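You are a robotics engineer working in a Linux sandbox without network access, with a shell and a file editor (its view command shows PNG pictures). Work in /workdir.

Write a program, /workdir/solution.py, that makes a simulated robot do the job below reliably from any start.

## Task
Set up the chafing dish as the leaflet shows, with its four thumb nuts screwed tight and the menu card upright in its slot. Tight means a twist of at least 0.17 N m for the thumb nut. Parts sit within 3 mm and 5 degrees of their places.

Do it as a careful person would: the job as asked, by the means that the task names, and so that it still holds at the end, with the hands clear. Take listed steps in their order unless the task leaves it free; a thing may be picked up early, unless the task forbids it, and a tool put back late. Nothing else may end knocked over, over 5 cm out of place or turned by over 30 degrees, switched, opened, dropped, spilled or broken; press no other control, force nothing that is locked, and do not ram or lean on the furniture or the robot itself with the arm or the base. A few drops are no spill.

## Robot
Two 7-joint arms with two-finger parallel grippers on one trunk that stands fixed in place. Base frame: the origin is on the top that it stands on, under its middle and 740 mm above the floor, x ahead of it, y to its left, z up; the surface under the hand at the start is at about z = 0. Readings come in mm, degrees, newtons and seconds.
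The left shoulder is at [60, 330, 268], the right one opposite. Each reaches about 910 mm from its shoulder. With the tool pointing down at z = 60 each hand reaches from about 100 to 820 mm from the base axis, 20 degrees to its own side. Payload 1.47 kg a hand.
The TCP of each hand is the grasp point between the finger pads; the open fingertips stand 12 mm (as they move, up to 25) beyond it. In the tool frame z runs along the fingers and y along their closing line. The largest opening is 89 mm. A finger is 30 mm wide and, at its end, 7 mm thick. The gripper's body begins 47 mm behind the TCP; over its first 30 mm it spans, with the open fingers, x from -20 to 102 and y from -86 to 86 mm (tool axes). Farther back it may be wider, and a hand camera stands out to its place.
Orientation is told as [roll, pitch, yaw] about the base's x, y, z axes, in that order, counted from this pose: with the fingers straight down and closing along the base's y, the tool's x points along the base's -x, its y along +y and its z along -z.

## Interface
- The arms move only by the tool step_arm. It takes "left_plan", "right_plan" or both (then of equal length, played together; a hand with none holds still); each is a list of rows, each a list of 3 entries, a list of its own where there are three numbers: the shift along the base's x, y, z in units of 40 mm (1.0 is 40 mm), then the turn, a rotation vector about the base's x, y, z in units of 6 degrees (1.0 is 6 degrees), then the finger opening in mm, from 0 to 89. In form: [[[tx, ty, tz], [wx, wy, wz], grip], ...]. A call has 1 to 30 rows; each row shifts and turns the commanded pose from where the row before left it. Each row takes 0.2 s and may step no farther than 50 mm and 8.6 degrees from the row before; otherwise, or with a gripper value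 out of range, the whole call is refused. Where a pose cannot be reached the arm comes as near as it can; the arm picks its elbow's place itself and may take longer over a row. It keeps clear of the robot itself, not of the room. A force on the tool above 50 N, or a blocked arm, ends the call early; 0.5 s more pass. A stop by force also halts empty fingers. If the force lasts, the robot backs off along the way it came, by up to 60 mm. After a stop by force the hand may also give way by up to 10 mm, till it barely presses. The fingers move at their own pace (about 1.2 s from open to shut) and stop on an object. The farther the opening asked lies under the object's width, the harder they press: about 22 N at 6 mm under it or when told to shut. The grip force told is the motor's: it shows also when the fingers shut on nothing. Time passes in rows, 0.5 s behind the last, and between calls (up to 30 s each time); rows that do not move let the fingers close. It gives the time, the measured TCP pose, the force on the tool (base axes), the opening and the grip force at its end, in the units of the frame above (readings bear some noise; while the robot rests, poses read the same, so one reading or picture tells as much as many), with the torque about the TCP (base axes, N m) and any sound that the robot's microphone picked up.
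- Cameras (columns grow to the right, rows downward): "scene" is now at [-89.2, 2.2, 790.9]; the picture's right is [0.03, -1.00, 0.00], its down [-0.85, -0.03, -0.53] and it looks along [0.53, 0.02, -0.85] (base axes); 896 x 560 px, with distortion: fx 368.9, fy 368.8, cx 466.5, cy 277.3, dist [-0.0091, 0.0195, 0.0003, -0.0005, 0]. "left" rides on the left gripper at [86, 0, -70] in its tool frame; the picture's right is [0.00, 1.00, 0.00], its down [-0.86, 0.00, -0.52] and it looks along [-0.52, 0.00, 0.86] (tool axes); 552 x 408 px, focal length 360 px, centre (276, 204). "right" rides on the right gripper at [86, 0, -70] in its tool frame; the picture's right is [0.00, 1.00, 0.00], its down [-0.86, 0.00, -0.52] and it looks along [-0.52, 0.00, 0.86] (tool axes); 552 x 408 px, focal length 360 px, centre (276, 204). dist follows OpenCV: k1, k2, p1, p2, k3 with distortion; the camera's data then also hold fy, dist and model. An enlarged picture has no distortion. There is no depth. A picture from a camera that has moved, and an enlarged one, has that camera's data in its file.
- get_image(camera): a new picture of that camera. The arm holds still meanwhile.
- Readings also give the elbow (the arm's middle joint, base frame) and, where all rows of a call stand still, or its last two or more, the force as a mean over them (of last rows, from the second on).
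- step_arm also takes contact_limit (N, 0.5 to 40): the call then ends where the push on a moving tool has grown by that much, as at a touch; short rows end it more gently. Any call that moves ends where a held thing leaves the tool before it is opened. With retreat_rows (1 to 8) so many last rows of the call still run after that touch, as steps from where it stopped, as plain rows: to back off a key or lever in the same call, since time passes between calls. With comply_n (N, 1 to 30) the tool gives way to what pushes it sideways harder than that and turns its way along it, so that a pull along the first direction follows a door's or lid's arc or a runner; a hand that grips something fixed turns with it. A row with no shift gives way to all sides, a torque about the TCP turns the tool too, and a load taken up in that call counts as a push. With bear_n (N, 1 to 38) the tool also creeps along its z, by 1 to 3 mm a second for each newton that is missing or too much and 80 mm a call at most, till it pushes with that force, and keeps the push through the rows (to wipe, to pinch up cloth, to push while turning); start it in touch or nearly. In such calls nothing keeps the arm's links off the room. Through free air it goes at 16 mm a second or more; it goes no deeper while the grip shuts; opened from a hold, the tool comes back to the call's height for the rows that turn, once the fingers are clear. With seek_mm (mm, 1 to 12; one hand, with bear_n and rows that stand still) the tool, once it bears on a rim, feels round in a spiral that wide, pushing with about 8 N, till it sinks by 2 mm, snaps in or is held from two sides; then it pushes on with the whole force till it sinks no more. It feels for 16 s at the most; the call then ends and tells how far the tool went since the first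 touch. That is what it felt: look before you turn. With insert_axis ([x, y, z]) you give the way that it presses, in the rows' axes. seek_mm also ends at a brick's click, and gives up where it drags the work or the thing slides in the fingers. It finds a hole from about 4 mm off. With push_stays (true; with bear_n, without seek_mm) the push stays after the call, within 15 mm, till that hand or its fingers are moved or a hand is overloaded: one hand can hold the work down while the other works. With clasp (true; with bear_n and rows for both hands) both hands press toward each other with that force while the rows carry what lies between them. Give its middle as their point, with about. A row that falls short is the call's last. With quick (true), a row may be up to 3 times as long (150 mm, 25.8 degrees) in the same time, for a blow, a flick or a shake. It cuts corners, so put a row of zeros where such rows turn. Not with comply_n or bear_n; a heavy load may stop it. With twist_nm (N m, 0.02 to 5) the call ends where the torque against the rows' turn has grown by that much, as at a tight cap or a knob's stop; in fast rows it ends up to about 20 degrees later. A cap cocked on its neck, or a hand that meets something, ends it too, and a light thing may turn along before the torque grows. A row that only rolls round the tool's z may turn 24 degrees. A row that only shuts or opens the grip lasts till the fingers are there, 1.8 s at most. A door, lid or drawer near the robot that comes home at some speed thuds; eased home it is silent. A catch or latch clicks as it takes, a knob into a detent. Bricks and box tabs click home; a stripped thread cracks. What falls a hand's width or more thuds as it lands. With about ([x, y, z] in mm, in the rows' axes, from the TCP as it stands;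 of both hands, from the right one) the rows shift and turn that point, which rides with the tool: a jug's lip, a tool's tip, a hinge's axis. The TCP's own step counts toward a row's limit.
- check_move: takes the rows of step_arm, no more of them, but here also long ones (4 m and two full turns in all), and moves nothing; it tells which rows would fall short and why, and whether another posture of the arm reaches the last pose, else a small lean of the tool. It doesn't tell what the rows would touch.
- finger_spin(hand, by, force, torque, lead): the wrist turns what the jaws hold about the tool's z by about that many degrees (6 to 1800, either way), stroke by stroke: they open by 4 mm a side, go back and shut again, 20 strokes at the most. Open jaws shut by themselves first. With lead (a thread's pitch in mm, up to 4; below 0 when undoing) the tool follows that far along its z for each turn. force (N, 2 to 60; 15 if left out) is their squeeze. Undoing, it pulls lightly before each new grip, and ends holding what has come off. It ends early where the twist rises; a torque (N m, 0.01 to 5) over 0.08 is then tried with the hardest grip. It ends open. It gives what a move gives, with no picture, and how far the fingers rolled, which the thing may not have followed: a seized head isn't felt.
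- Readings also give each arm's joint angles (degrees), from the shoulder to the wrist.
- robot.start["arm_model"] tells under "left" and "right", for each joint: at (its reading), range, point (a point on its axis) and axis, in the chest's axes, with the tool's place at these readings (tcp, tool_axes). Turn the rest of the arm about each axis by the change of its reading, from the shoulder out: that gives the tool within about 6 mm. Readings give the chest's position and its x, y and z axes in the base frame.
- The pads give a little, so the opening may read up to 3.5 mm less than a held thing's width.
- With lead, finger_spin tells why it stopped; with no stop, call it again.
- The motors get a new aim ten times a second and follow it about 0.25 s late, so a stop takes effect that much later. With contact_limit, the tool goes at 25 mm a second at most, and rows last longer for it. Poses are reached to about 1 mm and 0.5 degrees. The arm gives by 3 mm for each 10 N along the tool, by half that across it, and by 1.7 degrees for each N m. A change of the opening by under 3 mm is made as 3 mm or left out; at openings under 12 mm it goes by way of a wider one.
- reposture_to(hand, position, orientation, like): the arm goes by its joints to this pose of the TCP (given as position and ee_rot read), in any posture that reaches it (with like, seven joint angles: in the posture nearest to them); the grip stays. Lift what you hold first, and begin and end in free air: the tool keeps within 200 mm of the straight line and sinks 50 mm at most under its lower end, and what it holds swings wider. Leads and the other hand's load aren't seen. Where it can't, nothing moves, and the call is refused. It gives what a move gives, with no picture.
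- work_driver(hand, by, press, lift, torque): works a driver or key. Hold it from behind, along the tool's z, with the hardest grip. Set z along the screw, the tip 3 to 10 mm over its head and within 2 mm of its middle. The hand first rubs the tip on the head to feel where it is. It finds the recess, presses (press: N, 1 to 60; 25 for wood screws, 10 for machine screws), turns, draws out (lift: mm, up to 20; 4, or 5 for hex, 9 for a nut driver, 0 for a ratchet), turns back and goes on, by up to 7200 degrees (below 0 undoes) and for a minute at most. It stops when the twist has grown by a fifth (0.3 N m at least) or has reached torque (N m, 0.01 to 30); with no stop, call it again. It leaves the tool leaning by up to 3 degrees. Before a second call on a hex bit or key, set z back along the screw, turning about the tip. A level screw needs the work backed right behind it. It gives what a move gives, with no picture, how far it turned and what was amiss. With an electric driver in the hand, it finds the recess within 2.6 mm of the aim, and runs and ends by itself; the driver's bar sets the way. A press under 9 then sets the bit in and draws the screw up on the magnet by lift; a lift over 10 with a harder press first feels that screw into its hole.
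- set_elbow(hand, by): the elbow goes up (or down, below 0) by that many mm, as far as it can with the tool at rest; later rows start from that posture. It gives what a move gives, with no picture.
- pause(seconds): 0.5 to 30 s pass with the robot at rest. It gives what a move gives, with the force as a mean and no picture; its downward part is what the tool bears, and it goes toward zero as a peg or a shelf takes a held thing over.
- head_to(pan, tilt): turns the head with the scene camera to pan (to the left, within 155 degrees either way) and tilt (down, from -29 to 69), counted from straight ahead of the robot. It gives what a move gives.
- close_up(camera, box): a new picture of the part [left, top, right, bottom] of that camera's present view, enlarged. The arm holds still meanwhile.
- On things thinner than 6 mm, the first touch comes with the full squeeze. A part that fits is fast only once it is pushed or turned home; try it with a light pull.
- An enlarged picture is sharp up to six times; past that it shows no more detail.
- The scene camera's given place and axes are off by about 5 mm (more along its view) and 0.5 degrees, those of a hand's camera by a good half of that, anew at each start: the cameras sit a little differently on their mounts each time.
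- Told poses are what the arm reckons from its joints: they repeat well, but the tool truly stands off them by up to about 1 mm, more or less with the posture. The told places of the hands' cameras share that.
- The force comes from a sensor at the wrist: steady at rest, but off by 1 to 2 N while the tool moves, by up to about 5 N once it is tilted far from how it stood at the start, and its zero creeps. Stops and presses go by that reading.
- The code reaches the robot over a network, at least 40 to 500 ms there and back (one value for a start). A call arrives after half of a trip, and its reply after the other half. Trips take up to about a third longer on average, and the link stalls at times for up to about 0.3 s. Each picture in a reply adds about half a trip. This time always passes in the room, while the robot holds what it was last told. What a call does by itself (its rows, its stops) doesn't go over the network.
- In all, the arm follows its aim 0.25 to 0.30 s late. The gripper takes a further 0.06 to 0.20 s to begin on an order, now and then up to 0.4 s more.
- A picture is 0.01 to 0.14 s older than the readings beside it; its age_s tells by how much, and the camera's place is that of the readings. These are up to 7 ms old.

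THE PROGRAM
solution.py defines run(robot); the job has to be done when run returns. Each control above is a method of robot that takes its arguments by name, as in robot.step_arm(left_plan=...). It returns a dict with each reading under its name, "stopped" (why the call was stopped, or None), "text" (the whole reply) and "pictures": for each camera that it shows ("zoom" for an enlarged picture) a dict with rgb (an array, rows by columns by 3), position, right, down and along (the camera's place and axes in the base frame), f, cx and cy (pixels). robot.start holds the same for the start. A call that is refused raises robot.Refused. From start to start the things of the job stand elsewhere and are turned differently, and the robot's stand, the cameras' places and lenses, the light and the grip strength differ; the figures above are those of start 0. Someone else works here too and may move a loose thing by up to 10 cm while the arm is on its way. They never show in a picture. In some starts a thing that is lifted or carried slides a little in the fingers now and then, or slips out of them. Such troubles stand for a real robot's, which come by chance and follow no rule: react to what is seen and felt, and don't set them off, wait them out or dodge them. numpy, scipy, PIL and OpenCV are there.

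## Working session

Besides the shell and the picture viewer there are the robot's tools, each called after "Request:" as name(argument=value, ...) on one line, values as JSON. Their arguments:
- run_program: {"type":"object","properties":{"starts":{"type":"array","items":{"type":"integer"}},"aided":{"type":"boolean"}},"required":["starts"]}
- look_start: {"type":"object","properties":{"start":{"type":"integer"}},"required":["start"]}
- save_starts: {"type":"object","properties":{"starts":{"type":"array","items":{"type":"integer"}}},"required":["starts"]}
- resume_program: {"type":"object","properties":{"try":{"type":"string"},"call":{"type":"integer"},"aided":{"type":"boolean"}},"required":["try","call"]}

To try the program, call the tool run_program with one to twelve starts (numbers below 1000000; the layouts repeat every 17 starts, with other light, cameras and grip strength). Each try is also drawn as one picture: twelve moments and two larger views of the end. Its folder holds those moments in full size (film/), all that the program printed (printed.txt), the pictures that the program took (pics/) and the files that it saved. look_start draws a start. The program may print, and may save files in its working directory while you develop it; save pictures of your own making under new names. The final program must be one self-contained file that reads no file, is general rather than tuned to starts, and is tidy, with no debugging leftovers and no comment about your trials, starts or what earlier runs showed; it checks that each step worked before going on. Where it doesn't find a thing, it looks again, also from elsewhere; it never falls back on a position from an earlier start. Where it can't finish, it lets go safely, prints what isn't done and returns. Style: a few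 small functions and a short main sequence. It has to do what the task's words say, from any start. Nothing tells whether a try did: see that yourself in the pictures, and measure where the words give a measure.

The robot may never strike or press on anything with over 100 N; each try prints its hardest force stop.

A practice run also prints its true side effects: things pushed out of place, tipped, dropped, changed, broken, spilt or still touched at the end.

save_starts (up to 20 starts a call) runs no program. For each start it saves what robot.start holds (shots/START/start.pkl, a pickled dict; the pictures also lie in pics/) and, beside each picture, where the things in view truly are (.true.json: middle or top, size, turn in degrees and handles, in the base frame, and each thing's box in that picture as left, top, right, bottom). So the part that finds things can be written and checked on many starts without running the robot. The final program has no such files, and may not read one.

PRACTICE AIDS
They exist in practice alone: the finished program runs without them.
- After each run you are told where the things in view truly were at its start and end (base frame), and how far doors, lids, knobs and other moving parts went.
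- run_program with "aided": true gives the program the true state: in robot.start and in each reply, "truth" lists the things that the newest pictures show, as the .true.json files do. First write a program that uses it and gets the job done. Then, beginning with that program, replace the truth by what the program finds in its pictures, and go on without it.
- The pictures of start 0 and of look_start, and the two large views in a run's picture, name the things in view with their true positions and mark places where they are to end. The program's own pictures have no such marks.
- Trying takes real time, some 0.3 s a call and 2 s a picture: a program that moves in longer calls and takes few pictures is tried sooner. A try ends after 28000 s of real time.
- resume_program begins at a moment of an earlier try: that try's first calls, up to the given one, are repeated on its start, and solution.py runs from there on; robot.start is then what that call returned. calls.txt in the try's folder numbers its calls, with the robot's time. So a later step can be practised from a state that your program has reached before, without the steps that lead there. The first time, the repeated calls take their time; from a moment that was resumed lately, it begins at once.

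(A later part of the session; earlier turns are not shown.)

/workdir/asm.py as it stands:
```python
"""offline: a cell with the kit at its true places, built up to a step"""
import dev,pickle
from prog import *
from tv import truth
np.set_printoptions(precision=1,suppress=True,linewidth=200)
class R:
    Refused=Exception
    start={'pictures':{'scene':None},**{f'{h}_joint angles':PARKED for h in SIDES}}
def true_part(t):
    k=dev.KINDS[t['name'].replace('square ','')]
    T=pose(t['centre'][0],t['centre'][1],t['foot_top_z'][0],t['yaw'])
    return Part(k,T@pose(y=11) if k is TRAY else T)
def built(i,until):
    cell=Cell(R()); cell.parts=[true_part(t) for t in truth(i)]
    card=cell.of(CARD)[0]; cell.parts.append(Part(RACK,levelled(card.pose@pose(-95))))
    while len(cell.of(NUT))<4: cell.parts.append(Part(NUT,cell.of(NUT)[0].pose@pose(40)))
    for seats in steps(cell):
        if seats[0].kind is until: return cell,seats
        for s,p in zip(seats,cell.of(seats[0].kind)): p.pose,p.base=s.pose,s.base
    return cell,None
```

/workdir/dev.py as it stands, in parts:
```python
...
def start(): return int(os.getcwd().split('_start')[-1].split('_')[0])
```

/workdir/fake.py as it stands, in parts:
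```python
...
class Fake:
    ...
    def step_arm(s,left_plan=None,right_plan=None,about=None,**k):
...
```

```bash
cd /workdir && cat src/e_robot.py && cat dev.py | head -120
```

```text
# ---------------------------------------------------------------- the robot

SWIVELS = (0, -20, 20, -30, -40, 40, -50, -60, 60)
STRIDE = np.array([60, 90, 70, 90, 50, 70, 110])     # the most that each joint turns in one move
PARKED = np.array([26, -16, -45, 105, -11, 85, 0.0])


@dataclass
class Access:
    """A way to a tool pose: the posture in which the arm arrives over it."""
    cost: float
    joints: np.ndarray


class Arm:
    def __init__(self, cell, name):
        self.cell, self.name, self.side = cell, name, SIDES[name]
        self.mount, self.opening, self.width = EYE, 89, 0
        self.load, self.carried = None, EYE             # the part in the hand, and its pose in the tool's frame

    def read(self, what):
        return np.array(self.cell.state[f"{self.name}_{what}"], float)

    @property
    def tool(self):
        return pose(*self.read("position"), *self.read("ee_rot")[::-1]) @ DOWN

    @property
    def joints(self):
        return self.read("joint angles")

    @property
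    def gap(self):
        return float(self.read("finger_gap"))

    @property
    def solids(self):
        balls = placed_balls(self.side, self.joints, np.vstack([ARM_BALLS, hand_balls(self.gap)[-8:]]))
        return [(shifted(EYE, *centre), np.full(3, 0.8 * radius)) for centre, radius in zip(*balls)]

    @property
    def fingers(self):
        return finger_solids(self.tool, self.gap)

    def room(self, but=()):
        others = [solid for arm in self.cell.arms if arm is not self for solid in arm.solids]
        return Room(FURNITURE + others + self.cell.solids(but=(self.load, *but)))

    def order(self, control, **arguments):
        reply = self.cell.call(control, **{name: value for name, value in arguments.items() if value is not None})
        if self.load:
            self.load.pose = self.tool @ self.carried
            if self.gap < self.width - 2.5:
                raise Trouble(f"the {self.load.kind.name} has slipped")
        return reply

    def slide(self, T, gap=None, pace=20, pivot=None, **options):
        """Takes the tool to pose T, the TCP or `pivot` going straight; tells why it was stopped, if it was."""
        self.opening = self.opening if gap is None else float(np.clip(gap, 0, 89))
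        shift, turn = T[:3, 3] - self.tool[:3, 3], turn_between(self.tool, T)
        count = int(np.clip(np.ceil(max(norm(shift) / pace, norm(turn) / 3)), 1, 30))
        if pivot is not None:
            shift, options["about"] = apply(T @ inv(self.tool), pivot) - pivot, (pivot - self.tool[:3, 3]).tolist()
        rows = [[(shift / 40 / count).tolist(), (turn / 6 / count).tolist(), self.opening]] * count
        return self.order("step_arm", **{f"{self.name}_plan": rows}, **options)["stopped"]

    def stay(self, count=1, gap=None, **options):
        """Rows that stand still, to work the fingers or to press."""
        self.opening = self.opening if gap is None else float(np.clip(gap, 0, 89))
        rows = [[[0, 0, 0], [0, 0, 0], self.opening]] * count
        return self.order("step_arm", **{f"{self.name}_plan": rows}, **options)

    def access(self, T, gap, rise, room, margin=0.3):
        """The best posture for coming down to tool pose T from `rise` above it; None if there is none."""
        hand, play, ways = hand_balls(gap), np.inf, []
        for height in np.unique(np.linspace(0, rise, 5)):
            play = min(play, room.clearance(apply(backed(T, height), hand[:, 1:4]), hand[:, 4]))
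            if play <= margin:
                return None
        for swivel in SWIVELS:
            low = solve_joints(self.side, T, swivel)
            high = None if low is None else solve_joints(self.side, backed(T, rise), swivel, low)
            if high is not None:
                free = min(room.clearance(*placed_balls(self.side, joints, ARM_BALLS)) for joints in (low, high))
                strain = max(0, 65 - min(low[3], high[3])) + max(0, abs(low[6]) - 120) / 3 + max(0, 30 - low[5])
                cramp = 6 * max(0, 2.5 - play) + max(0, 40 - free) / 2 + 8 * max(0, 12 - free)
                if free > -6:
                    ways.append(Access(abs(swivel) / 4 + strain / 2 + cramp, high))
                if free > 40:
                    break
        return min(ways, key=lambda way: way.cost, default=None)

    def route(self, goal):
        """Postures that lead from here to `goal`, with the hand and its load well clear of things; None if none do."""
        room, start = self.room(), self.joints
        hand = np.vstack([hand_balls(self.gap)] + ([load_balls(self.load.kind, self.carried)] if self.load else []))
        lifts = sorted(product((0, 3, 7, 12, 22, 40), repeat=2), key=sum)
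        for margin, rolls_late, (first, last) in product((25, 12, 3, -8), (False, True), lifts):
            balls = np.vstack([ARM_BALLS + [0, 0, 0, 0, min(margin, 0)], hand + [0, 0, 0, 0, max(margin, 1)]])
            unrolled = np.r_[goal[:6], start[6]] if rolls_late else goal
            path = [start, raised(start, first), raised(unrolled, last), raised(goal, last), goal]
            steps = list(enumerate(postures_along(path, [2.5] * 6 + [8])[:-1]))
            caught = room.clearance(*placed_balls(self.side, start, balls)) - 3 if margin < 0 else 0
            if all(room.clearance(*placed_balls(self.side, joints, balls)) > min(0, caught + 2 * i)
                   for i, joints in steps[::3] + steps):
                return postures_along(path, STRIDE)
        return None

    def reposture(self, joints, halvings=2):
        """Goes to the posture, in halves if the robot finds no way there in one go."""
        T = link_frames(self.side, joints)[TOOL]
        angles = Rotation.from_matrix((T @ DOWN)[:3, :3]).as_euler("xyz", degrees=True)
        try:
            stopped = self.order("reposture_to", hand=self.name, position=T[:3, 3].tolist(),
                                 orientation=angles.tolist(), like=joints.tolist())["stopped"]
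            if stopped:
                raise Trouble(f"the {self.name} arm was stopped: {stopped}")
        except Refusal:
            if not halvings:
                raise
            for half in ((self.joints + joints) / 2, joints):
                self.reposture(half, halvings - 1)

    def travel(self, goal):
        route = self.route(goal)
        if route is None:
            raise Trouble(f"the {self.name} arm has no free path")
        for joints in route:
            self.reposture(joints)

    @property
    def parked(self):
        return distance(self.tool, link_frames(self.side, PARKED)[TOOL]) < 10

    def park(self):
        if not self.parked:
            self.travel(PARKED)
            self.stay(gap=max(self.opening, 70))

    def look(self, points=None):
        """A picture from this hand, enlarged on the points if any are given."""
        box = zoom_box(self.tool @ CAMERA, 360, np.array([276, 204]), np.array([552, 408]), points)
        data = self.order("close_up", camera=self.name, box=box)["pictures"]["zoom"]
        return Picture(data, self.mount, self.fingers)

    def viewpoint(self, point, span, yaws=range(0, 360, 30), facing=(0, 0, 0)):
        """A posture that has the camera look down at the point from `span` away; None if there is none."""
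        room, ways = self.room(), []
        for slant, yaw in product((15, 30, 0, 45), yaws):
            eye = pose(*point, yaw, 31.1 - slant) @ DOWN @ CAMERA
            eye[:3, 3] = point - span * eye[:3, 2]
            way = self.access(eye @ inv(CAMERA), 89, 0, room)
            if way and room.clearance(*placed_balls(self.side, way.joints, hand_balls(89))) > 25:
                poor_view = abs(slant - 15) / 2 - 15 * pose(yaw=yaw)[:3, 0] @ facing
                ways.append((way.cost + poor_view + abs(way.joints - self.joints).max() / 20, way.joints))
        ways = sorted(ways, key=itemgetter(0))[:4]
        return next((joints for _, joints in ways if self.route(joints) is not None), None)


def zoom_box(eye, f, centre, size, points):
    """The part of a camera's view that holds the points."""
    if points is None:
        return [0, 0, *size.tolist()]
    local = apply(inv(eye), points)
    pixels = (local[:, :2] / np.maximum(local[:, 2:], 1) * f + centre).clip(0, size)
    half = size / 2 * np.clip(((np.ptp(pixels, axis=0) + 16) / size).max(), 0.25, 1)
    middle = ((pixels.min(0) + pixels.max(0)) / 2).clip(half, size - half)
    return [*(middle - half).tolist(), *(middle + half).tolist()]


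class Cell:
    """The robot, and what it knows of the things on the table."""

    def __init__(self, robot):
        self.robot, self.state, self.parts = robot, dict(robot.start), []
        self.arms = [Arm(self, name) for name in SIDES]
        self.mount, self.head = EYE, robot.start["pictures"]["scene"]
        self.before = None                              # the last picture of the table with nothing amiss
        self.spots = []                                 # the loose parts as they stood at first

    def call(self, control, **arguments):
        try:
            reply = getattr(self.robot, control)(**arguments)
        except self.robot.Refused as refusal:
            raise Refusal(f"{control} was refused: {refusal}") from None
        self.state.update(reply)
        return reply

    @property
    def tray(self):
        return self.of(TRAY)[0]

    def of(self, kind):
        return [part for part in self.parts if part.kind is kind]

    def group(self, part):
        """The parts that move as one with this part, the lowest first."""
        return [part.root] + [other for other in self.parts if other.base and other.root is part.root]

    def solids(self, but=()):
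        return [solid for part in self.parts if part not in but for solid in part.solids]

    def park(self, but=None):
        for arm in self.arms:
            if arm is not but:
                arm.park()

    def look(self, points):
        """A picture from the head, enlarged on the points."""
        head = self.head
        box = zoom_box(from_axes(head["right"], head["down"], head["along"], head["position"]), head["f"],
                       np.array([head["cx"], head["cy"]]), np.array(head["rgb"].shape[1::-1]), points)
        data = self.call("close_up", camera="scene", box=box)["pictures"]["zoom"]
        return Picture(data, self.mount, [solid for arm in self.arms for solid in arm.solids + arm.fingers])


"""dev harness: logging proxy, overlays, state pickles"""
import sys,time,pickle,os,traceback,importlib
import warnings; warnings.simplefilter("ignore")
import numpy as np, cv2
import prog as P
np.set_printoptions(precision=2,suppress=True,linewidth=200)
LOG=None; N=[0]; TRUTH={}
def log(*a):
    global LOG
    if LOG is None: LOG=open('log.txt','w')
    print(*a,file=LOG,flush=True)
def fmt(T):
    e=P.Rotation.from_matrix(T[:3,:3]).as_euler('xyz',degrees=True)
    return '(%.1f %.1f %.1f|%.1f %.1f %.1f)'%(*T[:3,3],*e)
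class Proxy:
    def __init__(s,robot): s.r=robot; s.start=robot.start; s.Refused=robot.Refused; s.t0=time.time(); s.keep(robot.start)
    def keep(s,r):
        for t in r.get('truth') or []:
            if isinstance(t,dict): TRUTH.setdefault('last',[]).append(t)
    def __getattr__(s,name):
        def f(**k):
            N[0]+=1; d={}
            for a,v in k.items():
                if a.endswith('_plan'):
                    v2=np.array([r[0]+r[1] for r in v]).sum(0)*[40,40,40,6,6,6]; d[a[0]]=f'{len(v)}x{v2.round(1)} g{v[-1][2]:.0f}'
                elif a in('like','orientation','position','box'): d[a[:3]]=np.round(v).astype(int).tolist()
                else: d[a]=v
            head=f'#{N[0]} {name} '+' '.join(f'{a}={v}' for a,v in d.items())
            try: r=getattr(s.r,name)(**k)
            except s.r.Refused as e: log(head,'REFUSED',e); raise
            h=k.get('hand') or ('left' if 'left_plan' in k else 'right' if 'right_plan' in k else None)
            TRUTH['last']=[]; s.keep(r)
            if h:
                extra=[l for l in r['text'].split('\n') if not any(l.startswith(p) for p in('time','left_','right_','chest','head pan','truth'))]
                if 'leant' in r['text']: log('== LEANT',r['text'].split('leant')[1].split('\n')[0])
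                log(head,f"\n     t{r.get('time')}/{time.time()-s.t0:.0f}",r.get(h+'_position'),r.get(h+'_ee_rot'),'F',r.get(h+'_force'),'M',r.get(h+'_wrist_torque'),'gap',r.get(h+'_finger_gap'),r.get(h+'_finger_force'),*extra)
            else: log(head)
            return r
        return f
def draw(im,pic,parts,col,solids=()):
    for u,v in pic.edges(parts,solids)[1]:
        if abs(u)<5000 and abs(v)<5000: cv2.circle(im,(int((u-.5)*16),int((v-.5)*16)),14,col,-1,cv2.LINE_AA,4)
_init=P.Picture.__init__
def init(s,data,*a,**k):
    _init(s,data,*a,**k); s.im=data['rgb'][:,:,::-1].copy(); s.n=N[0]; s.args=({k:v for k,v in data.items()},a); s.truth=TRUTH.get('last') or []
P.Picture.__init__=init
_refit=P.refit; SAVE=[True]
_fit=P.fit; LAST=[None]
def fit(*a,**k):
    LAST[0]=_fit(*a,**k); LAST.append(LAST[0]); return LAST[0]
P.fit=fit
def near(part,truth):
    c=P.apply(P.inv(part.pose),part.corners); c=P.apply(part.pose,(c.min(0)+c.max(0))/2)
    t=[a for a in truth if a.get('name','').endswith(part.kind.name)]
    if not t: return ''
    a=min(t,key=lambda a:P.norm(c-a['centre'])); per=part.kind.period or 1
    return f"err{(c-a['centre']).round(1)} yaw{(P.heading(part.pose[:3,0])-a['yaw']+per/2)%per-per/2:.1f} tilt{a['tilt']}"
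def refit(cell,parts,pictures,*a,**k):
    before=[p.moved(P.EYE) for p in parts]; t=time.time()
    if SAVE[0]:
        os.makedirs('o',exist_ok=True)
        if SAVE[0]=='all': pickle.dump(dict(parts=pack(before),others=pack([p for p in cell.parts if p not in parts]),pics=[p.args for p in pictures],a=a,k=k),open(f'o/{N[0]:04d}_{parts[0].kind.name.split()[-1]}.pkl','wb'))
    del LAST[1:]; r=_refit(cell,parts,pictures,*a,**k); f=max(LAST[1:],key=P.QUALITY)
    after=[p.moved(f.move) for p in before]
    log('   fit',parts[0].kind.name,len(parts),'OK' if r else 'FAIL',f'q{f.quality:.2f} n{f.count}',fmt(after[0].pose),'d',after[0].pose[:3,3]-before[0].pose[:3,3],P.turn_between(P.EYE,f.move),near(after[0],pictures[-1].truth),f'{time.time()-t:.1f}s',*(['mount',fmt(f.mount)] if 'mount_spread' in k else []))
    if SAVE[0]:
        for pic in pictures:
            draw(pic.im,pic,after,(0,0,255) if r else (255,0,255),cell.solids(but=parts)); cv2.imwrite(f'o/{pic.n:04d}.jpg',pic.im)
    return r
P.refit=refit
KINDS={k.name:k for k in vars(P).values() if isinstance(k,P.Kind)}
KINDS.update(junk=P.NUT,leaflet=P.EASELS[0],tipped=P.EASELS[1])
def pack(parts): return [dict(vars(p),kind='tipped' if p.kind is P.EASELS[1] else p.kind.name,base=parts.index(p.base) if p.base in parts else None) for p in parts]
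def unpack(ps):
    out=[P.Part(KINDS[p['kind']],p['pose']) for p in ps]
    for q,p in zip(out,ps):
        vars(q).update({k:v for k,v in p.items() if k not in('kind','base','seated')})
        if p.get('base') is not None: q.base=out[p['base']]
    return out
def save(cell,name):
    os.makedirs('s',exist_ok=True)
    d=dict(parts=pack(cell.parts),mount=cell.mount,head=cell.head,state={k:v for k,v in cell.state.items() if k not in('pictures','truth')},n=N[0],
      arms=[(a.mount,a.opening,cell.parts.index(a.load) if a.load else None,a.carried,a.width) for a in cell.arms],extra={k:v for k,v in vars(cell).items() if k not in('robot','state','parts','arms','mount','head')})
    pickle.dump(d,open(f's/{name}.pkl','wb')); log('== SAVED',name,'at call',N[0])
class Fake:
    Refused=Exception
def load(robot,path):
    d=pickle.load(open(path if path[0]=='/' else '/workdir/runs/'+path,'rb'))
    if robot is None: robot=Fake(); robot.start=d['state']
    cell=P.Cell.__new__(P.Cell); cell.robot=robot; cell.state={**d['state'],**robot.start}; cell.parts=unpack(d['parts']); cell.mount,cell.head=d['mount'],d['head']
    vars(cell).update(d.get('extra',{}))
    cell.arms=[P.Arm(cell,n) for n in P.SIDES]; N[0]=d['n']
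    for a,(m,o,l,c,*w) in zip(cell.arms,d['arms']): a.width=(w or [0])[0]; a.mount,a.opening,a.load,a.carried=m,o,None if l is None else cell.parts[l],c
    return cell
def guard(fn):
    def run(robot):
        try: fn(Proxy(robot))
        except Exception as e:
            log(traceback.format_exc()); print('EXC',repr(e))
    return run
def resume(robot):
    """loads the saved state whose time is that of robot.start"""
    import glob
    k=os.getcwd().split('_start')[-1].split('_')[0]
    best=None
    for f in sorted(glob.glob(f'/workdir/runs/*_start{k}/s/*.pkl'),reverse=True):
        st=pickle.load(open(f,'rb'))['state']
        e=sum(abs(np.array(st[h+'_joint angles'])-robot.start[h+'_joint angles']).sum() for h in P.SIDES)+abs(st['time']-robot.start['time'])*.2
        if best is None or e<best[0]: best=e,f
    log('resume',best); return load(robot,best[1])

_plan=P.plan_move
def plan_move(cell,parts,goal,*a,**k):
    t=time.time(); plan=_plan(cell,parts,goal,*a,**k)
    if plan: log('== PLAN',plan.part.kind.name,plan.arm.name,round(plan.cost),fmt(plan.hold.grasp@P.DOWN),plan.joints.round(),round(time.time()-t,1))
    else: log('== NO PLAN',parts[0].kind.name,fmt(goal),round(time.time()-t,1))
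    return plan
P.plan_move=plan_move
_detect=P.detect
def detect(cell,group,picture,area,*a,**k):
```

```bash
cd /workdir && cp solution.py solution_049.py && cat > solution.py <<'E'
import numpy as np
def show(tag,r):
    print(tag,r.get('stopped'),*[f"{k}={r[k]}" for k in r if k.endswith(('position','ee_rot','_force','finger_gap')) and not k.startswith('chest')])
    for t in r.get('truth') or []:
        if 'card' in t.get('name','') or 'tray' in t.get('name',''): print('   ',t)
def run(robot):
    show('start',robot.start)
    h='left' if robot.start['left_finger_gap']<20 else 'right'
    show('pic',robot.close_up(camera=h,box=[176,80,376,228]))
    r=robot.step_arm(**{h+'_plan':[[[0,0,0],[0,0,0],robot.start[h+'_finger_gap']+9]]}); show('open',r)
    show('pic',robot.close_up(camera=h,box=[176,80,376,228]))
E
```

```text
(no output)
```

Request:
resume_program(try="049_start268", call=700, aided=true)

```text
start 268: the program ran to its end; ended at 1592 s after 3 calls; force stops 0; side effects: none; picture: runs/050_start268/film.png
truly, at the start (base frame, mm): burner tray middle [551.0, 93.0, 17.0], turned 84.0 degrees; square leg middle [711.0, -41.0, 66.0], turned 89.0 degrees; square leg middle [713.0, 9.0, 66.0], turned 89.0 degrees; square leg middle [714.0, 59.0, 66.0], turned 89.0 degrees; square leg middle [715.0, 109.0, 66.0], turned 89.0 degrees; fuel can middle [733.0, 432.0, 21.0], turned 87.0 degrees; fuel can middle [728.0, 564.0, 21.0], turned 87.0 degrees; pan frame middle [675.0, -245.0, 6.0], turned 90.0 degrees; water pan middle [467.0, -260.0, 35.0], turned 93.0 degrees; food dish middle [458.0, 351.0, 32.0], turned -175.0 degrees; dish lid middle [597.0, 359.0, 16.0], turned -171.0 degrees; food dish middle [353.0, 524.0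, 32.0], turned 157.0 degrees; dish lid middle [605.0, 551.0, 16.0], turned -166.0 degrees; menu card middle [718.0, 204.0, 33.0], turned 89.0 degrees; thumb nut middle [756.0, 310.0, 10.0], turned 96.0 degrees; thumb nut middle [769.0, 371.0, 10.0], turned 101.0 degrees
truly, at the end (base frame, mm): burner tray middle [513.0, 96.0, 17.0], turned 84.0 degrees; square leg middle [428.0, -33.0, 73.0], turned 82.0 degrees; square leg middle [457.0, 239.0, 72.0], turned 82.0 degrees; fuel can middle [509.0, 151.0, 33.0], turned 81.0 degrees; fuel can middle [496.0, 43.0, 33.0], turned 83.0 degrees; pan frame middle [503.0, 96.0, 118.0], turned 84.0 degrees; water pan middle [502.0, 97.0, 116.0], turned 84.0 degrees; food dish middle [498.0, 44.0, 117.0], turned -96.0 degrees; dish lid middle [497.0, 44.0, 157.0], turned -95.0 degrees; food dish middle [509.0, 150.0, 117.0], turned 85.0 degrees; dish lid middle [509.0, 150.0, 157.0], turned -96.0 degrees; menu card middle [664.0, 77.0, 2.0], turned 90.0 degrees; thumb nut middle [457.0, 239.0, 134.0], turned 82.0 degrees; thumb nut middle [428.0, -33.0, 134.0], turned 89.0 degrees; thumb nut middle [576.0, 227.0, 134.0], turned 80.0 degrees; thumb nut middle [548.0, -45.0, 134.0], turned 119.0 degrees
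start None left_position=[632.7, 82.6, 111.8] left_ee_rot=[18.1, 3.8, 84.0] left_force=[-0.2, 1.1, -0.2] left_finger_gap=4.1 left_finger_force=26.4 right_position=[441.1, -523.2, 369.9] right_ee_rot=[-0.1, 1.6, 162.7] right_force=[0.4, -0.3, 0.3] right_finger_gap=69.6 right_finger_force=0.0
    {'name': 'burner tray', 'centre': [513.0, 96.0, 17.0], 'size': [310.0, 202.0, 34.0], 'yaw': 84.0, 'tilt': 0, 'foot_top_z': [0.0, 34.0]}
    {'name': 'menu card', 'centre': [620.0, 91.0, 69.0], 'size': [70.0, 4.0, 55.0], 'yaw': 80.0, 'tilt': 19, 'foot_top_z': [37.0, 100.0]}
pic None
    {'name': 'burner tray', 'centre': [513.0, 96.0, 17.0], 'size': [310.0, 202.0, 34.0], 'yaw': 84.0, 'tilt': 0, 'foot_top_z': [0.0, 34.0]}
    {'name': 'menu card', 'centre': [620.0, 90.0, 69.0], 'size': [70.0, 4.0, 55.0], 'yaw': 80.0, 'tilt': 19, 'foot_top_z': [38.0, 100.0]}
open None left_position=[632.9, 82.4, 112.0] left_ee_rot=[18.1, 3.8, 84.0] left_force=[0.0, 1.0, 0.0] left_finger_gap=12.8 left_finger_force=0.0 right_position=[441.1, -523.2, 369.9] right_ee_rot=[-0.1, 1.6, 162.7] right_force=[0.5, -0.5, 0.1] right_finger_gap=69.6 right_finger_force=0.0
    {'name': 'burner tray', 'centre': [513.0, 96.0, 17.0], 'size': [310.0, 202.0, 34.0], 'yaw': 84.0, 'tilt': 0, 'foot_top_z': [0.0, 34.0]}
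    {'name': 'menu card', 'centre': [664.0, 77.0, 2.0], 'size': [70.0, 4.0, 55.0], 'yaw': 90.0, 'tilt': 90, 'foot_top_z': [0.0, 4.0]}
pic None
    {'name': 'burner tray', 'centre': [513.0, 96.0, 17.0], 'size': [310.0, 202.0, 34.0], 'yaw': 84.0, 'tilt': 0, 'foot_top_z': [0.0, 34.0]}
    {'name': 'menu card', 'centre': [664.0, 77.0, 2.0], 'size': [70.0, 4.0, 55.0], 'yaw': 90.0, 'tilt': 90, 'foot_top_z': [0.0, 4.0]}
```

```bash
cd /workdir && cp solution_049.py solution.py && cat fake.py && cat src/c_vision.py
```

```text
"""offline: a kinematic stand-in for the robot, with vision stubbed out"""
import dev,lay,sys,time
import prog as P
from prog import *
class Fake:
    Refused=KeyError
    def __init__(s,cell,verbose=False): s.cell=cell; s.v=verbose; s.worst={}; s.n=0; s.path=[]; s.notes=[]
    def put(s,arm,q,gap=None):
        T=link_frames(arm.side,q)[TOOL]
        r={f'{arm.name}_position':T[:3,3],f'{arm.name}_ee_rot':Rotation.from_matrix((T@DOWN)[:3,:3]).as_euler('xyz',degrees=True),f'{arm.name}_joint angles':q,'stopped':None,'time':0}
        if gap is not None: r[f'{arm.name}_finger_gap']=gap
        s.path.append(T[:3,3]); return r
    def watch(s,arm,q,what):
        c=arm.room().clearance(*placed_balls(arm.side,q,ARM_BALLS))
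        if c<s.worst.get('arm',(99,))[0]: s.worst['arm']=(round(c),what)
    def reposture_to(s,hand,position,orientation,like):
        arm=s.cell.arms[hand=='right']; s.n+=1
        for q in np.linspace(arm.joints,like,8): s.watch(arm,q,'travel')
        if s.v: print('   rep',hand,np.round(like),np.round(position),np.round(orientation),arm.load and f'lean{lean(link_frames(arm.side,like)[7]@arm.carried):.0f} {(link_frames(arm.side,like)[7]@arm.carried)[:3,3].round()}')
        return s.put(arm,np.array(like))
    def finger_spin(s,hand,**k): return {'stopped':'torque asked'}
    def step_arm(s,left_plan=None,right_plan=None,about=None,**k):
        arm=s.cell.arms[right_plan is not None]; rows=left_plan or right_plan; q=arm.joints.copy(); T=arm.tool; s.n+=1; stop=None
        for t,w,g in rows:
            T=shifted(from_twist(np.r_[0,0,0,6*np.array(w)])@shifted(T,*-T[:3,3]),*(T[:3,3]+40*np.array(t)))
            for _ in range(20):
                F=link_frames(arm.side,q); miss=np.r_[T[:3,3]-F[7,:3,3],200*np.radians(turn_between(F[7],T))]
                if abs(miss).max()<.02: break
                ax=np.array([F[i,:3,1] if i%2 else arm.side*F[i,:3,2] for i in range(7)])
                J=np.vstack([np.cross(ax,F[7,:3,3]-F[:7,:3,3]).T,200*ax.T]); d=np.degrees(J.T@np.linalg.solve(J@J.T+np.eye(6),miss))
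                q=np.clip(q+d*min(1,5/abs(d).max()),*LIMITS)
            if abs(miss).max()>2 and not stop: stop=1; s.notes.append(f'short{abs(miss).max():.0f}@{sys._getframe(4).f_code.co_name}/{sys._getframe(5).f_code.co_name}')
            s.watch(arm,q,'slide')
        if s.v: print('   step',arm.name,np.round(q),np.round(T[:3,3]),g)
        return s.put(arm,q,g if g else s.width)
def stub(cell,verbose=False):
    R=cell.robot=Fake(cell,verbose)
    class Pic: fingers=[]
    P.Arm.look=P.Cell.look=lambda *a:Pic()
    P.refit=lambda *a,**k:Fit(EYE,1,99,EYE); P.check_way_up=P.aligned=P.sight=P.check_load=lambda *a,**k:None
    P.review=lambda cell:[setattr(p,'lost',False) for p in cell.parts]; P.complete=lambda *a:None
    if not hasattr(P,'_approach'): P._approach=P.approach
    def approach(plan): R.width=plan.hold.width; P._approach(plan)
    def lower(arm,level,limit=6): arm.slide(shifted(arm.tool,z=max(level,0)-arm.load.pose[2,3]),pace=10); return 0
    P.approach=approach; P.lower=lower
    if not hasattr(P,'_centre'): P._centre=P.centre
    def centre(cell,seat,part):
        part.pose=shifted(part.pose,1.2,1.2); P._centre(cell,seat,part)
        if part.nudges!=1: R.notes.append(f'nudges{part.nudges}')
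    P.centre=centre
    if not hasattr(P,'_ease'): P._ease=P.ease
    def ease(cell,part,shifts,cost):
        c=cost(); r=P._ease(cell,part,shifts,cost)
        if c>37: R.notes.append(f'cost {c:.0f}>{cost():.0f}')
        return r
    P.ease=ease
    if not hasattr(P,'_view'): P._view=P.Arm.viewpoint
    def viewpoint(arm,point,span,*a,**k):
        r=P._view(arm,point,span,*a,**k)
        if r is None and not a: R.notes.append('noview')
        if r is not None and a: R.notes.append(f'side{a[0][0]}')
        return r
    P.Arm.viewpoint=viewpoint
    if not hasattr(P,'_lift'): P._lift=P.lift
    def lift(arm):
        z=arm.tool[2,3]; P._lift(arm); h=round(arm.tool[2,3]-z-arm.load.kind.droop)
        if h>36: R.notes.append(f'lift{h}')
    P.lift=lift
    if not hasattr(P,"_up"): P._up=P.stand_up
    P.stand_up=lambda arm:P._up(arm) and False
    return R
def whole(i,verbose=None,plans=False):
    cell=lay.load(i); out=[]
    for x,y,_ in np.vstack([circle(r,0,*cell.of(NUT)[0].pose[:2,3]) for r in (50,70,90,120)]):
        if len(cell.of(NUT))<4 and Room(cell.solids()).clearance(np.array([[x,y,10.]]))>38: cell.parts.append(Part(NUT,pose(x,y)))
    R=stub(cell); P.print=lambda *a:R.notes.append(str(a[0])[14:]); dev.log=lambda *a:R.notes.append(' '.join(map(str,a[1:5]))) if a[0]=='== PLAN' and plans else None
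    P.carry=dev._carry; dev.RNG[0]=np.random.default_rng(0)
    def stage(name,f):
        R.worst={}; R.path=[]; R.n=0; R.notes=[]; R.v=name==verbose; t=time.process_time()
        try: f(); P.clear_hands(cell)
        except Trouble as e: R.notes.append(f'FAILED {e}')
        w=R.worst.get('arm',(99,''))
        if w[0]<15 or R.notes or name=='frame': out.append(f"   {name} {w} calls{R.n} {time.process_time()-t:.0f}s {sorted(set(R.notes))[-6:]}")
        return not any('FAILED' in n for n in R.notes)
    stage('tray',lambda:P.set_tray(cell)); n=0
    while (seat:=next(P.open_seats(cell),None)) and n<17 and stage(dev.short(seat.kind),lambda:P.fill(cell,seat)): n+=1
    return '\n'.join([f'{i}: {n}']+out)
if __name__=='__main__':
    from multiprocessing import Pool
    a=sys.argv[1:]
    if a and not a[-1].isdigit(): print(whole(int(a[0]),a[1],True))
    else:
        for l in Pool(2,maxtasksperchild=1).imap(whole,map(int,a or [0,1,3,4,5,6,7,8,9,10,11,12,13,16])): print(l,flush=True)
# ---------------------------------------------------------------- seeing

ON_TABLE = np.array([30, 30, 0.01, 0.01, 0.01, 15])
NEAR = np.array([3, 3, 0.01, 0.01, 0.01, 1])
STILL = NEAR / 3
ROUGH = np.array([30, 30, 4, 0.5, 0.5, 15])
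ANY_WAY = np.array([15, 15, 15, 10, 10, 10])
FIXED = np.full(6, 1e-4)
QUALITY = attrgetter("quality")


def blocked(points, eye, solids):
    """Which points are hidden from the eye by these boxes."""
    if not solids:
        return np.zeros(len(points), bool)
    frames, half = np.array([s[0] for s in solids]), np.array([s[1] for s in solids])[..., None] - 0.6
    back = frames[:, :3, :3].transpose(0, 2, 1)
    start, ray = back @ (points.T - frames[:, :3, 3:]), back @ (eye - points).T + 1e-9
    a, b = (-half - start) / ray, (half - start) / ray
    enter, leave = np.minimum(a, b).max(1), np.maximum(a, b).min(1)
    return ((enter < leave) & (enter > 0) & (enter < 1)).any(0)


class Picture:
    """An undistorted picture, as a grey and a yellowness channel, with its camera."""

    def __init__(self, data, mount=EYE, fingers=()):
        self.told = from_axes(data["right"], data["down"], data["along"], data["position"])
        self.pose = self.told @ mount
        self.f, self.centre = data["f"], np.array([data["cx"], data["cy"]])
        self.fingers = list(fingers)
        rgb = data["rgb"].astype("f")
        smooth = cv2.GaussianBlur(rgb, (0, 0), 1)
        warm, blue = smooth[..., :2].mean(2), smooth[..., 2]
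        self.channels = np.array([rgb.mean(2), (warm - blue) / (warm + blue + 12)])
        self.size = np.array(rgb.shape[1::-1])

    def project(self, points):
        local = (points - self.pose[:3, 3]) @ self.pose[:3, :3]
        return local[..., :2] / np.maximum(local[..., 2:], 1) * self.f + self.centre

    def scale(self, points):
        """Pixels to the mm at these points."""
        return self.f / np.maximum((points - self.pose[:3, 3]) @ self.pose[:3, 2], 1)

    def sightline(self, pixel, levels):
        """The points at these levels that show at the pixel."""
        ray = self.pose[:3, :3] @ np.r_[(pixel - self.centre) / self.f, 1]
        return self.pose[:3, 3] + np.outer((levels - self.pose[2, 3]) / ray[2], ray)

    def inside(self, pixels, rim=4):
        return ((pixels > rim) & (pixels < self.size - rim)).all(-1)

    def values(self, channel, points):
        pixels = (self.project(points) - 0.5).astype("f")[None]
        return cv2.remap(self.channels[channel], pixels, None, cv2.INTER_LINEAR, borderMode=cv2.BORDER_REPLICATE)[0]

    def tint(self, part):
        """The yellowness of the picture where the part's middle is."""
        return np.median(self.values(YELLOW, (part.corners + 2 * part.corners.mean(0)) / 3))

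    def faces(self, points, normals, share, solids):
        """Which points of a surface are in view and turned to the camera by at least this cosine."""
        views = self.pose[:3, 3] - points
        turned = (views * normals).sum(1) > share * norm(views, axis=1) * norm(normals, axis=1)
        return turned & ~blocked(points, self.pose[:3, 3], self.fingers + solids)

    def edges(self, parts, solids=()):
        """The parts' unhidden edge samples: points, pixels, inward normals in the picture, signs, channels."""
        eye, samples = self.pose[:3, 3], []
        for part in parts:
            T, rows = part.pose, np.vstack(part.kind.edges or [np.zeros((0, 8))])
            rows = [rows[~blocked(apply(T, rows[:, :3]), eye, part.solids)]]
            for corners, count, sign, channel in part.kind.hulls:
                order = cv2.convexHull(self.project(apply(T, corners)).astype("f"), clockwise=True, returnPoints=False)
                rows.append(outline(corners[order.ravel()], count, sign, channel))
            rows = np.vstack(rows)
            rows[:, :3], rows[:, 3:6] = apply(T, rows[:, :3]), rows[:, 3:6] @ T[:3, :3].T
            rows[:, 6] *= np.where((T[2, 3] > 6) & (rows[:, 7] == GREY), 0.25, 1)
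            others = [solid for other in parts if other is not part for solid in other.solids]
            samples.append(rows[~blocked(rows[:, :3], eye, self.fingers + list(solids) + others)])
        rows = np.vstack(samples)
        pixels = self.project(rows[:, :3])
        along = self.project(rows[:, :3] + rows[:, 3:6]) - pixels
        normals = along[:, ::-1] * [1, -1] / (norm(along, axis=1)[:, None] + 1e-9)
        return rows[:, :3], pixels, normals, rows[:, 6], rows[:, 7].astype(int)

    def match(self, parts, reach, solids):
        """For each edge sample in view: how far (mm) along its normal the picture shows an edge, if at all."""
        sample = self.edges(parts, solids)
        points, pixels, normals, signs, channels = [a[self.inside(sample[1])] for a in sample]
        if not len(points):
            return points, normals, np.zeros(0), np.zeros(0, bool)
        scale = self.scale(points)
        span = np.clip(reach * scale, 2, 45)[:, None]
        steps = np.arange(-int(span.max() + 3), int(span.max() + 3) + 0.1, 0.5)
        sideways = normals[:, ::-1] * [-1, 1]
        profile = np.zeros((len(points), len(steps)))
        for aside, channel in product((-3, -1.5, 0, 1.5, 3), set(channels)):
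            grid = (pixels + aside * sideways - 0.5)[:, None] + steps[:, None] * normals[:, None]
            values = cv2.remap(self.channels[channel], grid.astype("f"), None, cv2.INTER_LINEAR,
                               borderMode=cv2.BORDER_REPLICATE)
            profile += values * (channels == channel)[:, None] / 5
        slope = 2 * gaussian_filter1d(profile, 1.6, axis=1, order=1)
        slope = slope * signs[:, None] + abs(slope) * (1 - abs(signs[:, None]))
        strength = slope / np.where(channels[:, None] == GREY, 0.03 * (profile + 25), 0.008)
        peak = (slope >= np.roll(slope, 1, 1)) & (slope >= np.roll(slope, -1, 1)) & (abs(steps) <= span)
        merit = peak * (strength > 1) * np.sqrt(np.maximum(slope, 0)) * np.exp(-(steps / span) ** 2)
        i, k = np.arange(len(points)), merit.argmax(1).clip(1, len(steps) - 2)
        before, at, after = slope[i, k - 1], slope[i, k], slope[i, k + 1]
        offset = steps[k] + 0.25 * (before - after) / np.minimum(before - 2 * at + after, -1e-9)
        return points, normals, offset / scale, merit[i, k] > 0

    def direction_maps(self, slack, ignored=()):
        """Edge strength within `slack` pixels, for each channel: 16 directions, then 16 of either sign."""
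        maps = []
        for image, floor in ((np.log(self.channels[GREY] + 15), 0.035), (self.channels[YELLOW], 0.02)):
            gy, gx = np.gradient(cv2.GaussianBlur(image, (0, 0), max(0.8, slack / 3)))
            size = np.hypot(gx, gy) + 1e-9
            weight = size ** 2 / (size ** 2 + (floor / max(1, slack / 3)) ** 2)
            kernel = np.ones((2 * round(slack) + 1,) * 2, "u1")
            signed = []
            for a in np.arange(16) * np.pi / 8:
                facing = ((gx * float(np.cos(a)) + gy * float(np.sin(a))) / size - 0.7).clip(0) / 0.3
                near = cv2.dilate((255 * facing * weight).astype("u1"), kernel)
                signed.append(cv2.blur(near, kernel.shape))
            maps += signed + [np.maximum(signed[k], signed[k - 8]) for k in range(16)]
        blind = np.pad(np.zeros(self.size[::-1] - 2, "u1"), 1, constant_values=1)
        for corners in ignored:
            cv2.fillConvexPoly(blind, cv2.convexHull(self.project(corners).astype("i4")), 1)
        return np.where(blind, np.uint8(60), maps)


@dataclass
class Fit:
    move: np.ndarray
    quality: float                                  # the share of the edge samples in view that the pictures show
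    count: int
    mount: np.ndarray


def share_shown(hits, ways):
    """The share of the edge samples that are hits; less if those that face some one way are mostly misses."""
    shares = np.linalg.solve(ways.T @ ways + 3 * np.eye(2), ways.T * hits @ ways + 1.2 * np.eye(2))
    return min(hits.sum() / (len(hits) + 3), 1.6 * np.linalg.eigvals(shares).real.min())


def fit(parts, pictures, spread=ON_TABLE, axes=None, solids=(), reach=6, mount_spread=FIXED):
    """The move, of about `spread` along and about `axes`, that lays the parts' edges on the pictures' edges."""
    axes = pose(*parts[0].pose[:3, 3]) if axes is None else axes
    move, mount = EYE, inv(pictures[0].told) @ pictures[0].pose
    prior, x = 1.0 / np.r_[spread, mount_spread] ** 2, np.zeros(12)
    if not parts[0].kind.period and lean(parts[0].pose) < 45:
        prior[5] = 1e6
    for span in np.geomspace(reach, parts[0].kind.vague, 7):
        rows, misses, hits, ways = [], [], [], []
        for picture in pictures:
            points, normals, offset, found = picture.match([p.moved(move) for p in parts], span, solids)
            hits.append(found & (abs(offset) < np.maximum(0.7 * span, 1.1 / picture.scale(points))))
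            seen = apply(inv(picture.pose), points)
            pull = np.c_[normals, -(normals * seen[:, :2]).sum(1) / seen[:, 2]]
            push = pull @ picture.pose[:3, :3].T @ axes[:3, :3]
            arm = apply(inv(axes), points) - x[:3]
            ways.append(push[:, :2] / (norm(push[:, :2], axis=1)[:, None] + 1e-9))
            rows.append(np.c_[push, np.radians(np.cross(arm, push)), -pull, -np.radians(np.cross(seen, pull))][found])
            misses.append(offset[found])
        J, miss, step = np.vstack(rows), np.concatenate(misses), np.zeros(12)
        for softness in (1, 0.5, 0.3, 0.3):
            weight = 2 / (1 + ((miss - J @ step) / (softness * span)) ** 2) ** 2
            step = np.linalg.solve(J.T * weight @ J + np.diag(prior), J.T @ (weight * miss) - prior * x)
        x += step
        move = axes @ from_twist(x[:6]) @ inv(axes)
        if mount_spread is not FIXED:
            for picture in pictures:
                picture.pose = picture.told @ mount @ from_twist(x[6:])
    hits, ways = np.concatenate(hits), np.vstack(ways)
    return Fit(move, share_shown(hits, ways), len(hits), mount @ from_twist(x[6:]))


def best_fit(best, parts, starts, enough, *arguments):
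    """The best of a first fit and those begun at these moves, which are tried until one is good enough."""
    for start in starts:
        if best.quality < enough:
            found = fit([part.moved(start) for part in parts], *arguments)
            found.move = found.move @ start
            best = max(best, found, key=QUALITY)
    return best


def likeness(picture, maps, parts, shifts):
    """How well the picture's edges suit the parts, for each of the shifts."""
    points, _, normals, signs, channels = [a[::1 + len(a) // 80] for a in picture.edges(parts)]
    way = np.round(np.arctan2(normals[:, 1], normals[:, 0]) * 8 / np.pi + 8 * (signs < 0)).astype(int) % 16
    seen, moves = apply(inv(picture.pose), points).astype("f"), (shifts @ picture.pose[:3, :3]).astype("f")
    x, y, z = seen.T[:, None] + moves.T[..., None]
    u, v = [(a / z.clip(1) * picture.f + int(centre)).clip(0, int(size) - 1).astype(int)
            for a, centre, size in zip((x, y), picture.centre, picture.size)]
    return maps[32 * channels + 16 * (abs(signs) < 1) + way, v, u].sum(1) / (len(points) + 3)


def search(parts, picture, area, count, ignored=()):
    """The likeliest places for a group of parts, given at the origin, within area = (x0, x1, y0, y1)."""
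    kind = parts[0].kind
    step = np.clip(kind.size / 25, 2, 10)
    middle = np.array([np.mean(area[:2]), np.mean(area[2:]), 0])
    maps = picture.direction_maps(np.clip(0.6 * step * picture.scale(middle), 1, 9), ignored)
    period = kind.period if lean(parts[0].pose) < 1 else 360
    tile = np.arange(-15, 16) * step
    shifts = np.array(list(product(tile, tile, [0])))
    found, best = [], []
    for x, y in product(*[np.arange(low + tile[-1], high + tile[-1], 31 * step) for low, high in (area[:2], area[2:])]):
        if picture.inside(picture.project(apply(pose(x, y), tile[-1] * oblong(2, 2, 0))), -60).any():
            for yaw in np.arange(0, period or 1, np.degrees(2 * step / kind.size)):
                score = likeness(picture, maps, [part.moved(pose(x, y, 0, yaw)) for part in parts], shifts)
                found += [(score[i], x + shifts[i, 0], y + shifts[i, 1], yaw) for i in np.argsort(score)[:-40:-1]]
    for _, x, y, yaw in sorted(found, reverse=True)[:3000]:
        if len(best) < count and all(np.hypot(x - a, y - b) > step + 10 or 4 < abs(yaw - c) < period - 4
                                     for a, b, c in best):
            best.append((x, y, yaw))
    return [pose(x, y, 0, yaw) @ twin for x, y, yaw in best for twin in [EYE] + kind.twins]


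def attitudes(kind):
    """Turns that cover the ways in which a fallen part may lie."""
    step = np.clip(1500 / kind.span, 8, 20)
    for tilt in np.linspace(0, kind.topples, round(kind.topples / step) + 1):
        spins = kind.period if kind.topples < 90 or not tilt else 0
        for towards in np.linspace(0, 360, int(360 * np.sin(np.radians(tilt)) / step) + 1, endpoint=False):
            for spin in np.arange(0, spins or 1, step):
                yield pose(yaw=towards, pitch=tilt) @ pose(yaw=spin)


def search_anyhow(kind, pictures, point, count=16):
    """The likeliest poses of a part that lies anyhow on the first picture's line of sight to the point."""
    first, step, centred = pictures[0], max(2.2, kind.span / 30), pose(*-kind.box[0])
    along = first.sightline(first.project(point), np.arange(5, 190, 0.8 * step)) - point
    across = step * np.array(list(product(range(-10, 11), repeat=2))) @ first.pose[:3, :2].T
    maps = [picture.direction_maps(np.clip(0.8 * step * picture.scale(point), 1, 12)) for picture in pictures]
    parts = [Part(kind, pose(*point) @ turn @ centred) for turn in attitudes(kind)]
    rough = [(likeness(first, maps[0], [part], across), part) for part in parts]
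    found, best = [], []
    for score, part in sorted(rough, key=lambda pair: -pair[0].max())[:1200]:
        shifts = (across[np.argsort(score)[-10:], None] + along).reshape(-1, 3)
        score = sum(likeness(picture, one, [part], shifts) for picture, one in zip(pictures, maps))
        score *= part.corners[:, 2].min() + shifts[:, 2] > -1.5 * step
        found.append((score.max(), shifted(part.pose, *shifts[score.argmax()])))
    for _, T in sorted(found, key=lambda pair: -pair[0])[:20 * count]:
        corners = Part(kind, T).corners
        if len(best) < count and all(abs(corners - Part(kind, other).corners).max() > 2.5 * step for other in best):
            best.append(T)
    return [T @ twin for T in best for twin in [EYE] + kind.twins]


def tumbled(kind, T):
    """Poses of a small part that has its middle as at T, but lies in other ways."""
    middle, ahead = Part(kind, T).middle, heading(T[:3, 2])
    ways = product((0, 45, 90, 140, 180), range(0, 360, 30)) if kind is NUT else product(range(0, 121, 15), [0])
    return [pose(*middle, ahead + yaw, tilt) @ pose(*-kind.box[0]) @ twin
            for tilt, yaw in ways if tilt % 180 or not yaw for twin in [EYE] + kind.twins]


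def grain(picture, nut, solids):
    """How well lines in the picture run as the nut's grooves and the rim of its hole would."""
    points, view = apply(nut.pose, KNURL[:, :3]), picture.pose[:3, 3] - nut.middle
    across = np.cross(KNURL[:, 3:6] @ nut.pose[:3, :3].T, view)
    across /= norm(across, axis=1)[:, None] + 1e-9
    ripple, wrong = [abs([1, -2, 1] @ np.log([picture.values(GREY, points + k * step) + 15 for k in (-1, 0, 1)]))
                     for step in (across, np.cross(across, view / norm(view)))]
    return ((ripple - wrong) / (ripple + wrong + 0.2) - 0.05) @ picture.faces(points, points - nut.middle, 0.6, solids)


def lettering(picture, can, solids):
    """How much paler the can's label is along its bold line than where that would be if the can were upended."""
    ring = np.vstack([circle(29.4, z) for z in range(23, 28)])
    bold, plain = apply(can.pose, ring), apply(can.pose, ring * [1, 1, -1] + CAN_UPENDED[:3, 3])
    shown = picture.faces(bold, (bold + plain) / 2 - can.middle, 0.25, solids)
    shown &= picture.faces(plain, (bold + plain) / 2 - can.middle, 0.25, solids)
    return (picture.values(YELLOW, bold) - picture.values(YELLOW, plain)) @ shown


def differences(before, after):
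    """Where two pictures from the same place differ."""
    grey = np.log((after.channels[GREY] + 20) / (before.channels[GREY] + 20))
    change = abs(grey - np.median(grey)) + 2 * abs(after.channels[YELLOW] - before.channels[YELLOW])
    return cv2.GaussianBlur(change, (0, 0), 1.5) > 0.2
```

```bash
cd /workdir && cat lay.py | head -50; cat t10.py; cat pp.py; export OMP_NUM_THREADS=1; python pp.py 049_start268 0 60; cat $(ls runs/049_start268/pics/*.json | sed -n 12p)
```

```text
"""offline: every layout's parts at their true places, with the easel as seen"""
import dev,pickle,os
from prog import *
from tv import truth
from asm import R,true_part
def make(i):
    cell=Cell(R()); cell.parts=[true_part(t) for t in truth(i)]
    d=pickle.load(open(f'shots/{i}/start.pkl','rb'))['pictures']['scene']
    K=np.array([[d['f'],0,d['cx']],[0,d.get('fy',d['f']),d['cy']],[0,0,1]]); K2=K.copy(); K2[1,1]=d['f']
    d=dict(d,rgb=cv2.undistort(d['rgb'],K,np.array(d.get('dist',[0,0,0,0.])),None,K2))
    pic=Picture(d); dev.SAVE[0]=False
    T=dev._detect(cell,[Part(TRAY,EYE)],pic,around(cell.tray.pose[:3,3],60),but=cell.parts)
    off=(cell.tray.pose-T[0])[:3,3] if T else np.zeros(3)
    EASEL=EASELS[i in(14,15)]; E=dev._detect(cell,[Part(EASEL,EYE)],pic,(100,700,-600,300),but=cell.parts)
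    card=cell.of(CARD)[0]; cell.parts.append(Part(RACK,levelled(card.pose@pose(-95))))
    for p in cell.of(LEG)+[card]: p.base=cell.parts[-1]
    if E: cell.parts.append(Part(EASEL,shifted(E[0],*off)))
    print(i,off.round(),dev.fmt(cell.parts[-1].pose) if E else None,len(cell.of(NUT)),flush=True)
    return dev.pack(cell.parts)
def load(i,until=None):
    cell=Cell(R()); cell.parts=dev.unpack(pickle.load(open('layouts.pkl','rb'))[i])
    for a in cell.arms:
        T=link_frames(a.side,PARKED)[TOOL]
        cell.state.update({f'{a.name}_position':T[:3,3],f'{a.name}_ee_rot':Rotation.from_matrix((T@DOWN)[:3,:3]).as_euler('xyz',degrees=True),f'{a.name}_finger_gap':88})
    cell.spots=[p.moved(EYE) for p in cell.parts if p.kind.holds and not p.base]
    return cell
def build(cell,until):
    for seats in steps(cell):
        if seats[0].kind is until: return seats
        for s,p in zip(seats,cell.of(seats[0].kind)): p.pose,p.base=s.pose,s.base
if __name__=='__main__':
    from multiprocessing import Pool
    pickle.dump(Pool(2).map(make,range(17)),open('layouts.pkl','wb'))
import lay,dev,pl
from prog import *
for n in (41,42):
    cell=lay.load(9); p=pl.pic('049_start264',n); cell.parts=cell.of(TRAY)
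    note_easel(cell,p)
    group=[Part(RACK,EYE)]+IN_RACK; solids=cell.solids()
    for T in search(group,p,WORK_AREA,16,[q.corners for q in cell.parts if q.kind in EASELS]):
        r=fit([q.moved(T) for q in group],[p],ROUGH,solids=solids,reach=10)
        if r.quality>.4: print(n,dev.fmt(T),dev.fmt(r.move@T),round(r.quality,2),r.count)
"""pp.py RUN A B: list calls with camera; pp.py RUN m n1 n2..: montage of a pure run's pictures"""
import sys,glob,os,json,cv2,numpy as np
run=sys.argv[1]; calls=[l.split() for l in open(f'runs/{run}/calls.txt')]; pc=[int(c[0]) for c in calls if c[-1] in('close_up','get_image')]
fs=sorted((f for f in glob.glob(f'runs/{run}/pics/*.png') if '/000_' not in f),key=lambda f:int(os.path.basename(f).split('_')[0])); F=dict(zip(pc,fs))
if sys.argv[2]=='m':
    ims=[]; h=int(os.environ.get('H',340))
    for a in sys.argv[3:]:
        im=cv2.imread(F[int(a)]); im=cv2.resize(im,(im.shape[1]*h//im.shape[0],h),interpolation=cv2.INTER_AREA); cv2.putText(im,a,(4,16),0,.6,(0,255,255),2); ims.append(im)
    n=int(os.environ.get('N',3)); rows=[np.hstack(ims[i:i+n]) for i in range(0,len(ims),n)]; w=max(r.shape[1] for r in rows)
    cv2.imwrite('v/a.png',np.vstack([np.pad(r,((0,0),(0,w-r.shape[1]),(0,0))) for r in rows]))
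else:
    print(*[f"{c[0]}{'H' if json.load(open(F[int(c[0])][:-3]+'json'))['position'][2]>700 else 'P'}" if int(c[0]) in F else c[-1][0] for c in calls if int(sys.argv[2])<=int(c[0])<=int(sys.argv[3])])
s s h 4H r r s r r s 11H 12H 13H 14H 15H 16H r 18P r 20P r r 23P r 25P r r s r r 31P r r r 35P r 37P r r 40P r s 43H 44H 45H 46H 47H 48H 49H r 51P r s 54P s 56P s s s s
{"position": [561.0, 130.6, 205.9], "right": [-1.0, 0.0015, 0.0013], "down": [0.0017, 0.9667, 0.2559], "along": [-0.0008, 0.2559, -0.9667], "f": 360.2, "cx": 276.0, "cy": 204.0, "age_s": 0.044}
```

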